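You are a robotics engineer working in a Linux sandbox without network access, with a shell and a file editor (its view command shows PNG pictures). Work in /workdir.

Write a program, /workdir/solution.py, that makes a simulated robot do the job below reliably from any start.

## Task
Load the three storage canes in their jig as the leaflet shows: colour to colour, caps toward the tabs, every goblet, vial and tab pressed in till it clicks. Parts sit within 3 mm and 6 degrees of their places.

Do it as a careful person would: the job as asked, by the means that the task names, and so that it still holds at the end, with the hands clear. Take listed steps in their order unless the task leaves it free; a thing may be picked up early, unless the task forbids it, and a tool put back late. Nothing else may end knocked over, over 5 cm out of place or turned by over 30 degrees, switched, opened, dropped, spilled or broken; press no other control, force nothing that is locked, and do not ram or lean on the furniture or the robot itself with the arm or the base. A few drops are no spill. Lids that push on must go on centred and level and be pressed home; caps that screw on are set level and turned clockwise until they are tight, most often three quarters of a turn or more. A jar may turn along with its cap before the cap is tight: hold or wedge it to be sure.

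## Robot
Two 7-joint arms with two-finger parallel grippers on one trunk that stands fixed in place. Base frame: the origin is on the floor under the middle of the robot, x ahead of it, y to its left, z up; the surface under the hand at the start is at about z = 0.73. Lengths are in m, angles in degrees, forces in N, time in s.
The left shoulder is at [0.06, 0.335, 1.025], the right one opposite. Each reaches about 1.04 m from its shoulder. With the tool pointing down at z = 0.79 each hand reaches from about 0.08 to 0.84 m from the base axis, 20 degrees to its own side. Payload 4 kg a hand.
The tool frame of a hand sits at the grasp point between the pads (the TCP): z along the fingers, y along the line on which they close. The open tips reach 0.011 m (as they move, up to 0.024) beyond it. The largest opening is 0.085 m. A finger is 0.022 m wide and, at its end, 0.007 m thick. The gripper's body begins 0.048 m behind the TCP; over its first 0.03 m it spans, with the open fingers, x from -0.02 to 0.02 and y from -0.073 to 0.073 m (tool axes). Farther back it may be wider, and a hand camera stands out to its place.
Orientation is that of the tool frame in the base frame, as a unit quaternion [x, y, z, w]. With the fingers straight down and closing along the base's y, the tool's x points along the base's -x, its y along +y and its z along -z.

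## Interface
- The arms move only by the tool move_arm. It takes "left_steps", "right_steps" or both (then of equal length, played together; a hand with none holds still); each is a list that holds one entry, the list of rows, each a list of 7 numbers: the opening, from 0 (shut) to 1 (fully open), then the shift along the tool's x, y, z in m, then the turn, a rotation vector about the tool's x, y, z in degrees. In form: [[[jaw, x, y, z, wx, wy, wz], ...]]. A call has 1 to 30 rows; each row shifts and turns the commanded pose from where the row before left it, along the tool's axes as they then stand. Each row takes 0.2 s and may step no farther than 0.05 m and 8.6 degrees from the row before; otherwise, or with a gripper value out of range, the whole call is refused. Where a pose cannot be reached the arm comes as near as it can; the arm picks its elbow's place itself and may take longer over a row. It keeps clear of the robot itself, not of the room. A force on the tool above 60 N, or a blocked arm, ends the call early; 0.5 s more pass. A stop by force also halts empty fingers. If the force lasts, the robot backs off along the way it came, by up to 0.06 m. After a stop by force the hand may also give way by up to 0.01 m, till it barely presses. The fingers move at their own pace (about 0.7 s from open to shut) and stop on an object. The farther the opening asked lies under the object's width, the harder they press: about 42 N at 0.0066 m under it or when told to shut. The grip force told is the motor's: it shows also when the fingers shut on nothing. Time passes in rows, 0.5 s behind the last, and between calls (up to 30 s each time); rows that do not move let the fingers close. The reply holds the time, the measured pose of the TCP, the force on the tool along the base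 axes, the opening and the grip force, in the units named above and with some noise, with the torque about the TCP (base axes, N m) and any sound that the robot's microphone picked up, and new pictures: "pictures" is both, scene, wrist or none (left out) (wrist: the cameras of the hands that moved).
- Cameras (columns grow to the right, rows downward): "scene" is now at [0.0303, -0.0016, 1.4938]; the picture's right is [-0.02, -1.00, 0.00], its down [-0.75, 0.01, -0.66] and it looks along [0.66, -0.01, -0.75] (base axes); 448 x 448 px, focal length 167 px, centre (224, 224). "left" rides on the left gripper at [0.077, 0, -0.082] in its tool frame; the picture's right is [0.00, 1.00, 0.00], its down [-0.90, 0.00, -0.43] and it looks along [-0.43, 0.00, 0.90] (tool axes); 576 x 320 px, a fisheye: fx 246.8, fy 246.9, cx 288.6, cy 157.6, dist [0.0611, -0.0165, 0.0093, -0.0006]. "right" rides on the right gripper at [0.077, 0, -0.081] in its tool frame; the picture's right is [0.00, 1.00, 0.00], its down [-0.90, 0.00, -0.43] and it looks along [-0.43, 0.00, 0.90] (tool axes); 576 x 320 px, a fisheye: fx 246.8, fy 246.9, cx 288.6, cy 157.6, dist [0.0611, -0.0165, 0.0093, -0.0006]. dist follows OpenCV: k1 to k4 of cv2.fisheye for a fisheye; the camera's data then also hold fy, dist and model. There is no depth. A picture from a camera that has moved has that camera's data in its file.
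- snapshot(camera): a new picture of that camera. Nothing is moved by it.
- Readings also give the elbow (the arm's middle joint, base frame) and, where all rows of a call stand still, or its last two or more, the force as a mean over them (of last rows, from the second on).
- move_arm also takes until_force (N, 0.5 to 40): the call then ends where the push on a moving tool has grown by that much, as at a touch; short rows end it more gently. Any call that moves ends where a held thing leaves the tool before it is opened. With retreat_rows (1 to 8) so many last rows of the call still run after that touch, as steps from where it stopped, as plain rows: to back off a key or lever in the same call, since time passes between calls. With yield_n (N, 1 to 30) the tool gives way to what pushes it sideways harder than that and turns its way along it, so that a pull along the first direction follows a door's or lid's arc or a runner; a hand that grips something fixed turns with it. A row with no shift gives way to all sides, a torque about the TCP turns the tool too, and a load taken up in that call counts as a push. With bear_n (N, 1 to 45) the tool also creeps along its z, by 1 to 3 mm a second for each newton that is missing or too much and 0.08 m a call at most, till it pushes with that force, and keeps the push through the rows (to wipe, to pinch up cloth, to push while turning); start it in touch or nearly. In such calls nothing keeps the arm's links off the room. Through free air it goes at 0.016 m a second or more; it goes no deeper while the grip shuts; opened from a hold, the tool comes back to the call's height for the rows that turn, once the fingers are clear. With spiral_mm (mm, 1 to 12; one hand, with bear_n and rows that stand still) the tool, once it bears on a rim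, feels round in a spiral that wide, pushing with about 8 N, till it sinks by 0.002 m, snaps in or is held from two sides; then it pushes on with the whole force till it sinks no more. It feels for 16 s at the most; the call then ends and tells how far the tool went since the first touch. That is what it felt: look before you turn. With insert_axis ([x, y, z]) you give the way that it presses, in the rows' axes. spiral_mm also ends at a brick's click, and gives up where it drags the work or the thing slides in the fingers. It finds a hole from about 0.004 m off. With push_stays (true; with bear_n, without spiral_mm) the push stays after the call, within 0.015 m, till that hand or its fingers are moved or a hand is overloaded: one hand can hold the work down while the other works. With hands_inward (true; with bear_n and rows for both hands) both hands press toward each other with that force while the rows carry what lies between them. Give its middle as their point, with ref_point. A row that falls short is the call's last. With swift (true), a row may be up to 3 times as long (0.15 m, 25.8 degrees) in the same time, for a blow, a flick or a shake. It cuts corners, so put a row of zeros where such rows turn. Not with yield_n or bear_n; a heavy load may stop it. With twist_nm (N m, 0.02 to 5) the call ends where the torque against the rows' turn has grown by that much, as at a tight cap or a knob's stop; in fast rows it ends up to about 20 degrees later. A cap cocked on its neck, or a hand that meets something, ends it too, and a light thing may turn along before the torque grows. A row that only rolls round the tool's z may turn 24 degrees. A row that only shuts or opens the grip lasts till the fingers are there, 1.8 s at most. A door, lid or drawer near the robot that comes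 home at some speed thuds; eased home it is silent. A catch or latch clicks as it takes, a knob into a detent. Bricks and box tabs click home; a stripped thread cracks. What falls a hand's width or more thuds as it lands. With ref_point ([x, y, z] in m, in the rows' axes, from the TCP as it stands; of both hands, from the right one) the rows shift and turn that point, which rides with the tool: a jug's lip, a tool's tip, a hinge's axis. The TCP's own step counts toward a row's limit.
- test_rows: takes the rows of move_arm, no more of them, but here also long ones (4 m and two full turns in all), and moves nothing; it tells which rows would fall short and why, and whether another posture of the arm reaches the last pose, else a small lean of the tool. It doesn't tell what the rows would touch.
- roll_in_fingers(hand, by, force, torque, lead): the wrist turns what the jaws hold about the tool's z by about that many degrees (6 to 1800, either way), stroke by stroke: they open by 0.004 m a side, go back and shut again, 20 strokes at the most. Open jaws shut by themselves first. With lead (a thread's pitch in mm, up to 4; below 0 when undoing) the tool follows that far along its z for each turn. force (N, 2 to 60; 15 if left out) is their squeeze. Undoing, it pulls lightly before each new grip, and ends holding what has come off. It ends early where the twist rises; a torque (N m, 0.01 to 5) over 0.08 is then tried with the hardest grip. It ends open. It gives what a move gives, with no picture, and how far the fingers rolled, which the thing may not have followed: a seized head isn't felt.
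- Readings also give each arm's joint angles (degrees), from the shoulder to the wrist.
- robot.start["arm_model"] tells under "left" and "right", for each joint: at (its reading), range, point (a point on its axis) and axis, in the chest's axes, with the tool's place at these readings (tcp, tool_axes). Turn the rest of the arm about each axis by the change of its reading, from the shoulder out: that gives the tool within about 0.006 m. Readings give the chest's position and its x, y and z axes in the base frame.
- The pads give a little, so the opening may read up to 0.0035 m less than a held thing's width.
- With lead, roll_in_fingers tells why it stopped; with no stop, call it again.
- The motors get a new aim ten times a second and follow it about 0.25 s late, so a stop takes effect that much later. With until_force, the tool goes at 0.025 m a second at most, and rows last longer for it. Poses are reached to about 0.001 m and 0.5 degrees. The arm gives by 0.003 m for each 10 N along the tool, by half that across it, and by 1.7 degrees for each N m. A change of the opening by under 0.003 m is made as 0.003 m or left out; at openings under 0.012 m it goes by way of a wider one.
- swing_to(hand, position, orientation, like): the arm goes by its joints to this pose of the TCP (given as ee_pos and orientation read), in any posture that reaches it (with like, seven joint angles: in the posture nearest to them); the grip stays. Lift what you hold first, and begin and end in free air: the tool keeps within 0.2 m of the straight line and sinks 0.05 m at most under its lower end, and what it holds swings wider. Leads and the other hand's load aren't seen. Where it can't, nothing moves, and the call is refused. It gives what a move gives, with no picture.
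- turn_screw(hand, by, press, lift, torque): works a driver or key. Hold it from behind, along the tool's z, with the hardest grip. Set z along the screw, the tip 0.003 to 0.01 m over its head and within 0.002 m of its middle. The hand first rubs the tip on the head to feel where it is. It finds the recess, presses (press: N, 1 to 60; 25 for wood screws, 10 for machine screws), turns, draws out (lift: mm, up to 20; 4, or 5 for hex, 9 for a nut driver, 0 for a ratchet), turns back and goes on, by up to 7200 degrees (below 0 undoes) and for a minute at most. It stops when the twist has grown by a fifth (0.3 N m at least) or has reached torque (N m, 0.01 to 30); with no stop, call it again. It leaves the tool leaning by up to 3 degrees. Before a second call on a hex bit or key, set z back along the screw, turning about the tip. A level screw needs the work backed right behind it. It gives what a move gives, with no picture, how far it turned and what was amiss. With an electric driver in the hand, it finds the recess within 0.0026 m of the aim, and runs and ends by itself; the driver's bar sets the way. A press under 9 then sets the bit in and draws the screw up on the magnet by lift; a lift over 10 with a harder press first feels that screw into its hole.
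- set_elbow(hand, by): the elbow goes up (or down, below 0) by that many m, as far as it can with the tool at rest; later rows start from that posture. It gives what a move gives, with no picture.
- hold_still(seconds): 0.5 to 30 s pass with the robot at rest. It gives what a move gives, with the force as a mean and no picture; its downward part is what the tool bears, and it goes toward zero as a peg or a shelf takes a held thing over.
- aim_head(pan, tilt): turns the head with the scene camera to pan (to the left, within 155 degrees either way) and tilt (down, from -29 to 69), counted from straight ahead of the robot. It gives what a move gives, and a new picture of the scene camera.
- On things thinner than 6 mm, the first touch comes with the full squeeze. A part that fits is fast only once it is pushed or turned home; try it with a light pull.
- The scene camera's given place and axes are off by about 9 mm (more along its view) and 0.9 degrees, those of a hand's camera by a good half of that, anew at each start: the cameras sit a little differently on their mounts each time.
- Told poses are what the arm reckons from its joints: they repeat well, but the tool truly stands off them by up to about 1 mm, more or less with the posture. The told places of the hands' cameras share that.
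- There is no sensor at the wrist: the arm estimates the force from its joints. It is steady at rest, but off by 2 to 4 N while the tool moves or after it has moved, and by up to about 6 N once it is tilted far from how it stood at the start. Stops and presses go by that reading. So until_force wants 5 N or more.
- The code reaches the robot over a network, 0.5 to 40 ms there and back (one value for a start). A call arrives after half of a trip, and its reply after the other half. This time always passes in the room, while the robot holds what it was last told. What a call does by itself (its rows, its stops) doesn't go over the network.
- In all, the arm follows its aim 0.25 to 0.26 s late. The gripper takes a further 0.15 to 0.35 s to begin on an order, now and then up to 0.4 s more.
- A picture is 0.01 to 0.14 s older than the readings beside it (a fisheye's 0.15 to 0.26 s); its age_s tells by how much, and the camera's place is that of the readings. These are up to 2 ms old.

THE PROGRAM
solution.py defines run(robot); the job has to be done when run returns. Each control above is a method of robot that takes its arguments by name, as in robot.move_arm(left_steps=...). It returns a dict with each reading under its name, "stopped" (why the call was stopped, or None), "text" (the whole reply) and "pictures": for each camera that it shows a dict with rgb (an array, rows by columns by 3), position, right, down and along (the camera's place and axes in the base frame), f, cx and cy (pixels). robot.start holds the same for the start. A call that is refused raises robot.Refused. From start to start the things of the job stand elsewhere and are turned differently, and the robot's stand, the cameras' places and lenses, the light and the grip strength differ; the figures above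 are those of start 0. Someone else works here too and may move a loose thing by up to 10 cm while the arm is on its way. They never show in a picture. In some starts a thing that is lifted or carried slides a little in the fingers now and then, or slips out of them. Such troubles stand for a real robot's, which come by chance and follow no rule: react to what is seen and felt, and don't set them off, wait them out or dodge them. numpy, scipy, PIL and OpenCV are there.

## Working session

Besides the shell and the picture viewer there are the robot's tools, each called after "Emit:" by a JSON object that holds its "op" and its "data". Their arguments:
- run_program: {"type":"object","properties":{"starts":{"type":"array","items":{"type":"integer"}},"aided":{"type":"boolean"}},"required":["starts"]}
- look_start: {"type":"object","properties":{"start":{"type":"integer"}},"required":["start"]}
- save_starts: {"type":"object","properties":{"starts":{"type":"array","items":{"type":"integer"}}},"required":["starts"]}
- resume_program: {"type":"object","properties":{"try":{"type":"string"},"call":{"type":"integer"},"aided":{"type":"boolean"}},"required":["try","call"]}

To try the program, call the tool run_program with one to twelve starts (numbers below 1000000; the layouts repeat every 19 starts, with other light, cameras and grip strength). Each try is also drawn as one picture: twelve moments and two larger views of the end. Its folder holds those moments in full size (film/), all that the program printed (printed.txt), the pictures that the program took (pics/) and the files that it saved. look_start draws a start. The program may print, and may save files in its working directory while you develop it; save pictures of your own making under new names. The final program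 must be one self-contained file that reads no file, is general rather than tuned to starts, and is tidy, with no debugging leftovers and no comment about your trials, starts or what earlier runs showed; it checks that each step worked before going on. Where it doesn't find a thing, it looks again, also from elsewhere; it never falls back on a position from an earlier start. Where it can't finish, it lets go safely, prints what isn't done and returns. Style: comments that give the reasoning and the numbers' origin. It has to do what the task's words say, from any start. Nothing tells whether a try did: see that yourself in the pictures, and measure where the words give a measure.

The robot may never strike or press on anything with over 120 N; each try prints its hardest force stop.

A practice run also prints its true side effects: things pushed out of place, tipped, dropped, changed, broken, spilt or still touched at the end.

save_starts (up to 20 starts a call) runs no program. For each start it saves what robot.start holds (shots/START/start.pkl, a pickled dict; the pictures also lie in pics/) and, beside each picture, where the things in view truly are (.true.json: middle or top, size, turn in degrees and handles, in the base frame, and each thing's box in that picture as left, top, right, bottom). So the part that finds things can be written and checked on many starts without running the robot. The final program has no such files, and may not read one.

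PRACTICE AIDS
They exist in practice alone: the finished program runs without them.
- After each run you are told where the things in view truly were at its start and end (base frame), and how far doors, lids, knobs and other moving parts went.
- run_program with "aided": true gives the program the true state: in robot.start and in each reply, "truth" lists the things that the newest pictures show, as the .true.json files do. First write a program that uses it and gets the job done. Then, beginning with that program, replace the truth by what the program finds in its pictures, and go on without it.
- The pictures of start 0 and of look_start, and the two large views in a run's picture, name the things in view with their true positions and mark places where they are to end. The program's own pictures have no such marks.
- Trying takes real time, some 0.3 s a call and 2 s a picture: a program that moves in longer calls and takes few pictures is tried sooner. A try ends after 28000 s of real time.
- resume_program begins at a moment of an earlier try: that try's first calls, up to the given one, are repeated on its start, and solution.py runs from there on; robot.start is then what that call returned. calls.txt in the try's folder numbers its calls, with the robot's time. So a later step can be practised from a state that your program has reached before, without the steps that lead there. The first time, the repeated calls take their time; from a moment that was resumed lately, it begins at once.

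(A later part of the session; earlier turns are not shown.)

```bash
cd /workdir && wc -l dev/src/*.py && cat dev/src/i_job.py
```

```text
   82 dev/src/a_basics.py
   89 dev/src/b_shapes.py
  145 dev/src/c_models.py
  267 dev/src/d_vision.py
  231 dev/src/e_arm.py
  339 dev/src/f_finding.py
  352 dev/src/g_grasps.py
  226 dev/src/h_bench.py
  305 dev/src/i_job.py
 2036 total


# ---------------------------------------------------------------- handling the parts

TOUCH = 7           # N that end a guarded move; the force estimate wanders by 4 N in motion
GRIP_PUSH = 23      # N through the grip: a part slides in the fingers from about 28 N on
TIP_PUSH = 50       # N with the fingertips: push fits take up to 45 N, the arm stops at 60 N
# A held part may slide along the pads and turn between them, and do nothing else (tool's axes).
IN_HAND = spread((3, 0.5, 2), (0.7, 4, 0.7))


def yaw_of(tool):
    return heading(-tool[:3, 0])


class Loader:
    """Works through the leaflet, one handling at a time, each planned from fresh pictures."""

    def __init__(self, bench):
        self.bench = bench
        self.tries = collections.Counter()

    def planner(self, part, seat):
        place = None if seat is None else self.bench.seat_pose(seat)
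        return Planner(self.bench.room, self.bench.scene(part), part, place)

    def holds(self, arm, grasp):
        """The opening reads up to 3.5 mm under a held part's width."""
        return -5 * MM < arm.width - grasp.width < 2.5 * MM

    def rise(self, arm, load=NO_LOAD):
        points = np.vstack([hand_points(round(arm.width / MM)), load])
        return arm.move(hover_over(arm.aim, points), step=0.01)

    def go_over(self, arm, tool, load=NO_LOAD):
        points = np.vstack([hand_points(round(arm.width / MM)), load])
        return arm.travel(self.bench.room, hover_over(tool, points), load)

    def pick(self, arm, part, grasp):
        """Takes a part and lifts it. Gives the grasp as it was made, or None with the hand empty."""
        arm.set_jaw(grasp.opening)
        if not self.go_over(arm, backed_off(grasp.tool)):
            part.failures.append(grasp.tool)
            return None
        if arm.move(backed_off(grasp.tool), step=0.005, until_force=TOUCH + 2):
            # A last look shows whether the part is still there, and takes out this posture's error.
            frame, quality = fit(*part.item, [arm.look()], spread(1, 1), self.bench.scene(part))
            tool = frame @ inverse(part.frame) @ grasp.tool
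            log("last look", "%.2f" % quality, es(inverse(grasp.tool) @ tool))
            if quality > 0.3 and distance_between(tool, grasp.tool) < 3 * MM:
                arm.move(backed_off(tool, 0.025))
                arm.move(tool, step=0.004, until_force=TOUCH)
                if distance_between(arm.tool, tool) < 1.5 * MM:
                    arm.set_jaw(0)
                    grasp = grasp._replace(grip=grasp.grip @ inverse(tool) @ arm.tool)
                    if (self.holds(arm, grasp) and arm.move_by(0.015 * Z, step=0.003, until_force=30)
                            and self.rise(arm, apply(inverse(grasp.grip), part.shape.corners))
                            and self.holds(arm, grasp)):
                        return grasp
                    if arm.width > 3 * MM and distance_between(arm.tool, tool) > 5 * MM:
                        arm.move(tool, step=0.004, until_force=TOUCH)   # held askew: back down with it
                    arm.set_jaw(max(grasp.opening, arm.width + 4 * MM))
                arm.move(backed_off(arm.aim, 0.02))
        part.failures.append(grasp.tool)
        self.rise(arm)
        return None

    def let_go(self, arm, opening):
        arm.set_jaw(opening)
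        arm.move(backed_off(arm.aim, 0.02), step=0.005)
        self.rise(arm)

    def set_down(self, arm, part, grasp, end):
        """Lowers a held part till it lands, at most 1 mm under a pose, and lets it go."""
        tool = end @ grasp.grip
        arm.move(shifted(tool, 0.015 * Z), step=0.005, until_force=TOUCH + 2) and arm.move(
            shifted(tool, -1 * MM * Z), step=0.002, until_force=TOUCH - 1)
        part.frame = settled(part, arm.tool @ inverse(grasp.grip))
        self.let_go(arm, grasp.width + RELEASE)

    def put_aside(self, arm, part, grasp):
        """Lays a held part on a free spot, or failing that on whatever is below."""
        result = self.planner(part, None).onto_bench(arm.side, grasp)
        if result and self.go_over(arm, result[1] @ grasp.grip,
                                   apply(inverse(grasp.grip), part.shape.corners)):
            end = result[1]
        else:
            end = arm.tool @ inverse(grasp.grip)
            end = shifted(end, Z * (BENCH_Z - apply(end, part.shape.corners)[:, 2].min()))
        self.set_down(arm, part, grasp, end)

    def push(self, arm, limit, floor):
        """Pushes down in steps of some 4 N till a click, a limit in N or a floor; then eases off."""
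        unloaded = arm.force[2]
        for _ in range(30):
            if arm.clicked or arm.force[2] - unloaded > limit or arm.tool[2, 3] < floor:
                break
            arm.move_by(-1.5 * MM * Z, rest=2)
        # The arm is a spring: at full load it would jump down as the fingers open.
        arm.move_by(Z * max(0, arm.tool[2, 3] - arm.aim[2, 3]) * 2 / 3, rest=1)

    def press_home(self, arm, part):
        """Presses on a part that lies in its seat with the shut fingertips, till it clicks."""
        top = part.frame[:3, 3] + Z * (part.shape.corners[:, 2].max() + fingertip(0.0))
        tool = laid(top, yaw_of(arm.aim)) @ DOWN
        arm.set_jaw(0)
        if arm.move(shifted(tool, 0.02 * Z)):
            arm.move(shifted(tool, 1.5 * MM * Z), step=0.003, until_force=TOUCH)
            if distance_between(arm.tool, tool) < 4.5 * MM:
                self.push(arm, TIP_PUSH, top[2] - 4 * MM)
        self.rise(arm)

    def line_up(self, arm, part, grasp, end, seat):
        """Measures the held part and its seat in the same pictures, so that most errors cancel.

        Beside the rail, the part has the bare plate behind it. Gives grip and end, or None.
        """
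        bench, views = self.bench, []
        for aside in (23 * MM, -23 * MM):
            if not arm.move(shifted(end @ grasp.grip, 0.026 * Z + aside * bench.jig[:3, 1]), step=0.012):
                return None
            views.append(arm.look())
        grips = []
        for view in views:
            held, quality = fit(part.shape, view.tool @ inverse(grasp.grip), [view], IN_HAND,
                                bench.scene(part), (12, 8, 5, 3, 2), view.tool @ pose(0.02 * Z))
            grips.append((quality, inverse(held) @ view.tool))
            log("held", "%.2f" % quality, es(inverse(grips[-1][1]) @ grasp.grip @ pose(0.02 * Z))[0:0], es(inverse(grasp.grip @ pose(0.02 * Z)) @ grips[-1][1] @ pose(0.02 * Z)))
        quality, grip = max(grips, key=lambda result: result[0])
        if min(result[0] for result in grips) > quality - 0.15:
            grip = blend(grips[0][1], grips[1][1], 0.5)
        if seat.kind == "cane":
            shape, frame = JIG, bench.jig
        else:
            shape, frame = bench.seated[Seat("cane", seat.colour, 0, 0)].item
        others = [item for item in bench.scene(part) if item[0] is not shape]
        seen, support = fit(shape, frame, views, POSTURE_SPREAD, others, (6, 4, 3, 2),
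                            pose(end[:3, 3], frame[:3, :3]))
        log("seat", "%.2f" % support, es(inverse(bench.seat_pose(seat)) @ seen @ inverse(frame) @ bench.seat_pose(seat)))
        return (grip, seen @ inverse(frame) @ end) if min(quality, support) > 0.3 else None

    def insert(self, arm, part, grasp, planned, seat):
        """Puts a held part into its seat; one that won't go in is put aside."""
        obstacles = Obstacles(self.bench.scene(part))
        for _ in range(3):
            lined_up = self.line_up(arm, part, grasp, planned, seat)
            if not self.holds(arm, grasp):
                return self.lose(arm, part)
            if lined_up is None:
                break
            grasp, end = grasp._replace(grip=lined_up[0]), lined_up[1]
            fingers = apply(planned @ grasp.grip, finger_sweep(grasp.width, grasp.width + RELEASE))
            if obstacles.clearance(fingers) < 0:    # it has slid too far in the fingers
                break
            tool = end @ grasp.grip
            arm.sounds = ""
            arm.move(shifted(tool, 0.026 * Z), step=0.012)
            arm.move(shifted(tool, 0.015 * Z), rest=1)
            arm.move(shifted(tool, (-0.5 if seat.kind == "cane" else 1.5) * MM * Z), step=0.002,
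                     until_force=TOUCH)
            # A part that is out of line lands on a clip, blade or block, 7 mm too high or more.
            log("landed", "%.1f" % ((arm.tool[2, 3] - tool[2, 3]) / MM))
            if arm.tool[2, 3] - tool[2, 3] < 4 * MM:
                return self.finish(arm, part, grasp, end, seat)
            arm.move(shifted(tool, 0.026 * Z), step=0.005)
        self.rise(arm, apply(inverse(grasp.grip), part.shape.corners))
        return self.put_aside(arm, part, grasp)

    def finish(self, arm, part, grasp, end, seat):
        """Presses a landed part in and lets it go. It counts as seated by its click, a cane by sight."""
        bench = self.bench
        if seat.kind != "cane":
            self.push(arm, GRIP_PUSH, (end @ grasp.grip)[2, 3] - 3 * MM)
        self.let_go(arm, grasp.width + RELEASE)
        part.frame = end
        if seat.kind != "cane" and not arm.clicked:
            self.press_home(arm, part)
        bench.loose.remove(part)
        bench.seated[seat], part.frame = part, bench.seat_pose(seat)
        if not (bench.sits(seat, bench.close_views(arm.side, part, yaw_of(arm.aim)))
                if seat.kind == "cane" else arm.clicked):
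            bench.loose.append(bench.seated.pop(seat))

    def lose(self, arm, part):
        """A part has slipped out: the arm stops where that happens, so the search begins below it."""
        part.frame = laid((*arm.tool[:2, 3], BENCH_Z + RADIUS * MM), heading(part.frame[:3, 0]))
        self.rise(arm)
        self.bench.search(arm.side, part)

    def drag(self, part, drag):
        arm = self.bench.take(drag.side)
        arm.set_jaw(0)
        if self.go_over(arm, drag.start):
            arm.move(shifted(drag.start, 2 * MM * Z), step=0.005, until_force=TOUCH)
            if distance_between(arm.tool, drag.start) < 4 * MM:
                press = -1.5 * MM * Z   # some 5 N
                arm.move(shifted(drag.start, press), rest=1)
                arm.move(shifted(drag.finish, press), step=0.002, rest=2, until_force=20)
                arm.move_by(4 * MM * Z, step=0.001)
                part.frame, part.failures = drag.end, []
            self.rise(arm)

    def make_room(self, part, seat, risk):
        """Where no good grasp is free: moves a neighbour, or the part. Tells whether that helps."""
        bench = self.bench
        for other in bench.loose:
            if other is not part and other.shape.depth(
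                    apply(inverse(other.frame) @ part.frame, part.shape.skin)).min() < 0.015:
                scene = [item for item in bench.scene(part) if item[1] is not other.frame]
                grasp = next(free_grasps(part, Obstacles(scene)), None)
                if grasp and grasp.cost < risk - 3 and self.planner(other, None).best(bench.arms):
                    self.handle(other, None, patient=False)
                    return True
        drag = self.planner(part, seat).drag((bench.working, other_side(bench.working)))
        if drag and drag.cost < risk - 1:
            self.drag(part, drag)
            return True
        return False

    def handle(self, part, seat, patient=True):
        """One handling of a part: toward a seat, or without one out of the way."""
        bench = self.bench
        plan = self.planner(part, seat).best((bench.working, other_side(bench.working)))
        side = plan.side if plan else "left" if part.frame[1, 3] > 0.1 else "right"
        for sides in ((side, other_side(side)), (other_side(side),)):
            if not bench.examine(sides[0], part, yaw_of(plan.grasp.tool) if plan else -90):
                return bench.search(sides[0], part)
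            plan = self.planner(part, seat).best(sides)
            if plan is None or plan.side == sides[0]:
                break
        risk = plan.grasp.cost if plan else np.inf
        if (patient and risk > 5 and self.make_room(part, seat, risk)) or plan is None:
            return None
        arm = bench.take(plan.side)
        grasp = self.pick(arm, part, plan.grasp)
        if grasp is None:
            return None
        part.failures = []
        arrived = self.go_over(arm, plan.end @ grasp.grip, apply(inverse(grasp.grip), part.shape.corners))
        if not self.holds(arm, grasp):
            return self.lose(arm, part)
        if not arrived:
            return self.put_aside(arm, part, grasp)
        if plan.seated:
            return self.insert(arm, part, grasp, plan.end, seat)
        return self.set_down(arm, part, grasp, plan.end)

    def next_handling(self):
        """The part to take next and its seat; a part of None has to be found first."""
        bench = self.bench
        for step in STEPS:
            seats = [seat for seat in step if seat not in bench.seated and self.tries[seat] < 12
                     and (seat.kind == "cane" or Seat("cane", seat.colour, 0, 0) in bench.seated)]
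            if not seats:
                continue
            wanted = {seat[:2] for seat in seats}
            for part in bench.loose:
                key = part.kind, part.colour
                if key not in wanted and self.tries[key] < 12 and bench.on_jig(part):
                    self.tries[key] += 1
                    return part, None
            # What lies on the jig goes first; then from left to right, so arms change but once.
            pairs = [(part, seat) for seat in seats for part in bench.loose
                     if (part.kind, part.colour) == seat[:2]]
            part, seat = min(pairs, default=(None, seats[0]), key=lambda pair: (
                len(pair[0].failures) > 2, not bench.on_jig(pair[0]), -round(pair[0].frame[1, 3], 2)))
            self.tries[seat] += 1 if part else 6
            return part, seat
        return None, None

    def load(self):
        """Fills all seats that can be filled, then checks them by sight and mends what is amiss."""
        for _ in range(3):
            part, seat = self.next_handling()
            while part or seat:
                if part:
                    self.handle(part, seat)
                else:
                    self.bench.survey()
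                part, seat = self.next_handling()
            if self.bench.inspect():
                break


def settled(part, frame):
    """The pose in which a part that is let go comes to rest on the bench."""
    if part.kind in ("goblet", "vial"):
        frame = laid(frame[:3, 3], heading(frame[:3, 0]))
    else:
        down = frame[:3, :3] @ lowest(frame[2, :3], X, Y, Z)
        frame = pose(frame[:3, 3]) @ turn(unit(np.cross(down, -Z)), angle_between(down, -Z)) @ pose(axes=frame[:3, :3])
    return shifted(frame, Z * (BENCH_Z - apply(frame, part.shape.corners)[:, 2].min()))


def run(robot):
    bench = Bench(robot)
    if bench.locate_jig() and bench.survey(first=True):
        Loader(bench).load()
    else:
        print("The jig was not found.")
    if bench.working:
        bench.park(bench.working)
    for seat in SEATS:
        if seat not in bench.seated:
            print(f"Not done: the {COLOUR_NAME[seat.colour]} {seat.kind} at {seat.x:.0f} mm along its rail.")
```

```bash
cd /workdir && cat dev/src/a_basics.py dev/src/e_arm.py
```

```text
import collections
import functools
import itertools
import math

import cv2
import numpy as np
from scipy.spatial import ConvexHull, cKDTree
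from scipy.spatial.transform import Rotation

MM = 0.001
BENCH_Z = 0.730                     # height of the bench top, from the task
X, Y, Z = np.eye(3)
RED, BLUE, GREEN, PINK, DARK, PALE, OTHER, PRINTED, NOTHING = range(9)
COLOURS = (RED, BLUE, GREEN)        # the leaflet's order
COLOUR_NAME = {RED: "red", BLUE: "blue", GREEN: "green"}


# ---------------------------------------------------------------- rigid poses

def pose(position=(0, 0, 0), axes=np.eye(3)):
    """A 4 x 4 pose from its position and its axes (as columns)."""
    result = np.eye(4)
    result[:3, :3], result[:3, 3] = axes, position
    return result


def turn(axis, degrees):
    """The pose that turns about an axis through the origin."""
    return pose(axes=Rotation.from_rotvec(np.asarray(axis) * degrees, degrees=True).as_matrix())


def shifted(frame, offset):
    """A pose moved by an offset in the base's axes."""
    return pose(offset) @ frame


def inverse(frame):
    return pose(-frame[:3, :3].T @ frame[:3, 3], frame[:3, :3].T)


def apply(frame, points):
    return points @ frame[:3, :3].T + frame[:3, 3]


def unit(vectors):
    return vectors / (np.linalg.norm(vectors, axis=-1, keepdims=True) + 1e-12)


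def angle_between(a, b):
    return math.degrees(math.acos(np.clip(unit(a) @ unit(b), -1, 1)))


def distance_between(a, b):
    return np.linalg.norm(a[:3, 3] - b[:3, 3])


def turn_between(a, b):
    """Degrees by which two poses differ in orientation."""
    return math.degrees(Rotation.from_matrix(a[:3, :3].T @ b[:3, :3]).magnitude())


def heading(vector):
    return math.degrees(math.atan2(vector[1], vector[0]))


def laid(position, yaw):
    """A level pose at a position, its x axis at a heading."""
    return pose(position) @ turn(Z, yaw)


def along(position, axis):
    """The pose whose x lies along an axis and whose y is level."""
    axis = unit(axis)
    side = unit(np.cross(Z, axis)) if abs(axis[2]) < 0.999 else Y
    return pose(position, np.column_stack([axis, side, np.cross(axis, side)]))


def ramp(value, low, high):
    """0 at low, 1 at high, straight between them."""
    return np.clip((value - low) / (high - low), 0, 1)



# ---------------------------------------------------------------- the arms

# Shoulders from the task; link lengths from the joints' points in robot.start["arm_model"].
SHOULDER = {"left": np.array([0.06, 0.335, 1.025]), "right": np.array([0.06, -0.335, 1.025])}
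UPPER_ARM, FOREARM, HAND = 0.4208, 0.3143, 0.3095
JOINT_SIGNS = {"left": np.array([-1, 1, 1, 1, 1, 1, 1]), "right": np.array([1, 1, -1, 1, -1, 1, -1])}
# Just inside the joints' ranges, and clear of a straight elbow or wrist.
JOINT_LOW = np.array([-172, -1, -172, 21, -172, 14, -172])
JOINT_HIGH = np.array([172, 124, 172, 144, 172, 116, 172])
FULL_OPENING = 0.085
NO_LOAD = np.zeros((0, 3))
DOWN = pose(axes=np.diag([-1.0, 1.0, -1.0]))    # fingers down, the camera on the robot's side


def about_z(angle):
    c, s = math.cos(angle), math.sin(angle)
    return np.array([[c, -s, 0], [s, c, 0], [0, 0, 1]])


def about_y(angle):
    c, s = math.cos(angle), math.sin(angle)
    return np.array([[c, 0, s], [0, 1, 0], [-s, 0, c]])


def joints_for(side, tool, swivel):
    """Joint angles for a tool pose, the elbow swung inward from upright; None out of reach."""
    wrist = tool[:3, 3] - HAND * tool[:3, 2] - SHOULDER[side]
    span = np.linalg.norm(wrist)
    if not 0.2 < span < UPPER_ARM + FOREARM:
        return None
    ahead = wrist / span
    up = unit(Z - ahead * ahead[2])
    inward = np.cross(up, ahead) * (1 if side == "right" else -1)
    cosine = (UPPER_ARM ** 2 + span ** 2 - FOREARM ** 2) / (2 * UPPER_ARM * span)
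    swivel = math.radians(swivel)
    links = [cosine * ahead
             + math.sqrt(1 - cosine ** 2) * (math.cos(swivel) * up + math.sin(swivel) * inward)]
    links += [unit(wrist - UPPER_ARM * links[0]), tool[:3, 2]]

    # Each pair of joints, a roll and a bend, points the next link.
    axes, angles = np.eye(3), []
    for link in links:
        x, y, z = link @ axes
        angles += [math.atan2(y, x), math.acos(min(1.0, max(-1.0, z)))]
        axes = axes @ about_z(angles[-2]) @ about_y(angles[-1])
    x, y, _ = -tool[:3, 0] @ axes
    return np.degrees([*angles, math.atan2(y, x)]) * JOINT_SIGNS[side]


def links_at(side, joints):
    """Elbow, wrist and tool pose at these joint angles."""
    angles = np.radians(joints * JOINT_SIGNS[side])
    axes, points = np.eye(3), [SHOULDER[side]]
    for k, length in enumerate((UPPER_ARM, FOREARM, HAND)):
        axes = axes @ about_z(angles[2 * k]) @ about_y(angles[2 * k + 1])
        points.append(points[-1] + length * axes[:, 2])
    return points[1], points[2], pose(points[3], axes @ about_z(angles[6] + math.pi))


def blend(start, end, share):
    """The pose a share of the way from one pose to another."""
    rotation = Rotation.from_matrix(start[:3, :3].T @ end[:3, :3]).as_rotvec()
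    return pose(start[:3, 3] + share * (end[:3, 3] - start[:3, 3]),
                start[:3, :3] @ Rotation.from_rotvec(share * rotation).as_matrix())


@functools.lru_cache(maxsize=None)
def hand_points(opening_mm):
    return np.vstack([gripper_shape(opening_mm).skin, WRIST.skin])


def riding_points(opening, load=NO_LOAD):
    """Points of the hand and its load, in the tool's frame."""
    return np.vstack([hand_points(round(opening / MM)), load])


class Room:
    """Keeps the arms off the furniture, which stands fixed round the jig."""

    def __init__(self, jig):
        self.origin = jig[:3, 3]

    def clear(self, side, joints, points, margin, travelling):
        """Whether the links, and points that ride with the tool, are free at these angles."""
        elbow, wrist, tool = links_at(side, joints)
        # The housings of elbow and wrist stand about 70 mm out from the links' lines.
        if FURNITURE.depth(np.array([elbow, wrist]) - self.origin).min() < 0.062 + 2 * margin:
            return False
        riding = apply(tool, points) - self.origin
        return (FURNITURE.depth(riding).min() > margin
                and not (travelling and CLUTTER.depth(riding).min() < 0))

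    def posture(self, side, tool, points, travelling=False, margin=10 * MM, spare=4):
        """Joint angles that reach a pose freely, the elbow a little inward if it can; or None.

        Plans keep a margin and some spare degrees, so that a corrected pose can still be reached.
        """
        for swivel in (15, 30, 0, 45):
            joints = joints_for(side, tool, swivel)
            if (joints is not None and np.minimum(joints - JOINT_LOW, JOINT_HIGH - joints).min() > spare
                    and self.clear(side, joints, points, margin, travelling)):
                return joints
        return None

    def hover_over(self, tool, opening, load=NO_LOAD):
        """The pose above another from which to travel. A load stays low, in case it slips out."""
        riding, rise = apply(tool, riding_points(opening, load)) - self.origin, 0.02
        for _ in range(3):
            rise += max(0, (0.01 if len(load) else 0.028) - CLUTTER.depth(riding + rise * Z).min())
        return shifted(tool, rise * Z)

    def route(self, side, start, end, points):
        """Postures to pass between two others, drawn up toward a high one as little as will do."""
        high = joints_for(side, laid((0.42, SHOULDER[side][1] / 3, 1.02), 180) @ DOWN, 15)

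        def drawn(joints, share):
            return joints + share * (high - joints) * (np.arange(7) < 6)

        def free(a, b):
            count = int(np.abs(b - a).max() / 4) + 4
            return all(self.clear(side, a + (b - a) * k / count, points, 5 * MM, True)
                       for k in range(1, count))

        routes = [[]]
        for share in (0.1, 0.2, 0.4, 0.7, 1):
            routes += [[drawn((start + end) / 2, share)], [drawn(start, share), drawn(end, share)]]
        for vias in routes:
            if all(map(free, [start, *vias], [*vias, end])):
                return [*vias, end]
        return None


class Arm:
    """One arm with its gripper and camera. Rows are relative, so it keeps the commanded pose."""

    def __init__(self, robot, side):
        self.robot, self.side, self.reading = robot, side, robot.start
        self.camera = Camera(robot.start["pictures"][side], self.told)
        self.aim, self.jaw, self.sounds = self.told, FULL_OPENING, ""

    def read(self, name):
        return np.array(self.reading[f"{self.side}_{name}"], float)

    def note(self, reading):
        self.reading = reading
        self.sounds += reading["text"].partition("heard:")[2].partition("\n")[0]

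    @property
    def told(self):
        return pose(self.read("ee_pos"), Rotation.from_quat(self.read("orientation")).as_matrix())

    @property
    def tool(self):
        return self.camera.base @ self.told

    @property
    def joints(self):
        return self.read("joint angles")

    @property
    def width(self):
        return float(self.read("width"))

    @property
    def force(self):
        mean = self.reading.get(f"{self.side}_mean force")
        return self.read("force") if mean is None else np.array(mean)

    @property
    def clicked(self):
        """Whether a part has snapped in, and not popped out again, since sounds were last cleared."""
        return self.sounds.rfind("snap") > self.sounds.rfind("pop")

    def move(self, target, step=0.03, rest=0, **options):
        """Goes straight to a pose and waits for rest rows. Tells whether nothing stopped it."""
        start = self.aim
        count = math.ceil(max(np.linalg.norm(target[:3, 3] - start[:3, 3]) / step,
                              turn_between(start, target) / 8) - 1e-6)
        poses = [blend(start, target, min(1, k / max(count, 1))) for k in range(count + rest + 1)]
        rows = []
        for before, after in zip(poses, poses[1:]):
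            change = inverse(before) @ after
            rotation = Rotation.from_matrix(change[:3, :3]).as_rotvec(degrees=True)
            rows.append([self.jaw / FULL_OPENING, *change[:3, 3].round(7).tolist(),
                         *rotation.round(5).tolist()])
        for first in range(0, len(rows), 30):
            self.note(self.robot.move_arm(**{f"{self.side}_steps": [rows[first:first + 30]]}, **options))
            if self.reading["stopped"]:
                self.aim = self.tool
                return False
        self.aim = poses[-1]
        return True

    def move_by(self, offset, **options):
        return self.move(shifted(self.aim, offset), **options)

    def set_jaw(self, opening):
        if 0 < abs(opening - self.jaw) < 4 * MM:    # the jaws don't make changes under 3 mm
            self.set_jaw(opening + 10 * MM)
        self.jaw = min(float(opening), FULL_OPENING)
        self.move(self.aim, rest=1)

    def swing(self, joints, splits=2):
        """Goes by the joints to a posture; a swing that is refused as too wide is halved."""
        target = links_at(self.side, joints)[2]
        try:
            self.note(self.robot.swing_to(
                hand=self.side, position=target[:3, 3].tolist(), like=joints.tolist(),
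                orientation=Rotation.from_matrix(target[:3, :3]).as_quat().tolist()))
        except self.robot.Refused:
            return (splits > 0 and self.swing((self.joints + joints) / 2, splits - 1)
                    and self.swing(joints, splits - 1))
        self.aim = self.tool if self.reading["stopped"] else self.camera.base @ target
        return not self.reading["stopped"]

    def travel(self, room, target, load=NO_LOAD):
        """Goes high over the bench to a pose, with a load given by points in the tool's frame."""
        points = riding_points(self.width, load)
        end = room.posture(self.side, target, points)
        if end is None:
            end = room.posture(self.side, target, points, margin=4 * MM, spare=0)
        route = None if end is None else room.route(self.side, self.joints, end, points)
        return route is not None and all(map(self.swing, route))

    def look(self):
        """A picture, after a rest: pictures lag by up to 0.26 s and the arm by as much."""
        self.move(self.aim, rest=1)
        picture = self.robot.snapshot(camera=self.side)["pictures"][self.side]
        return View(picture, self.camera, self.width)
```

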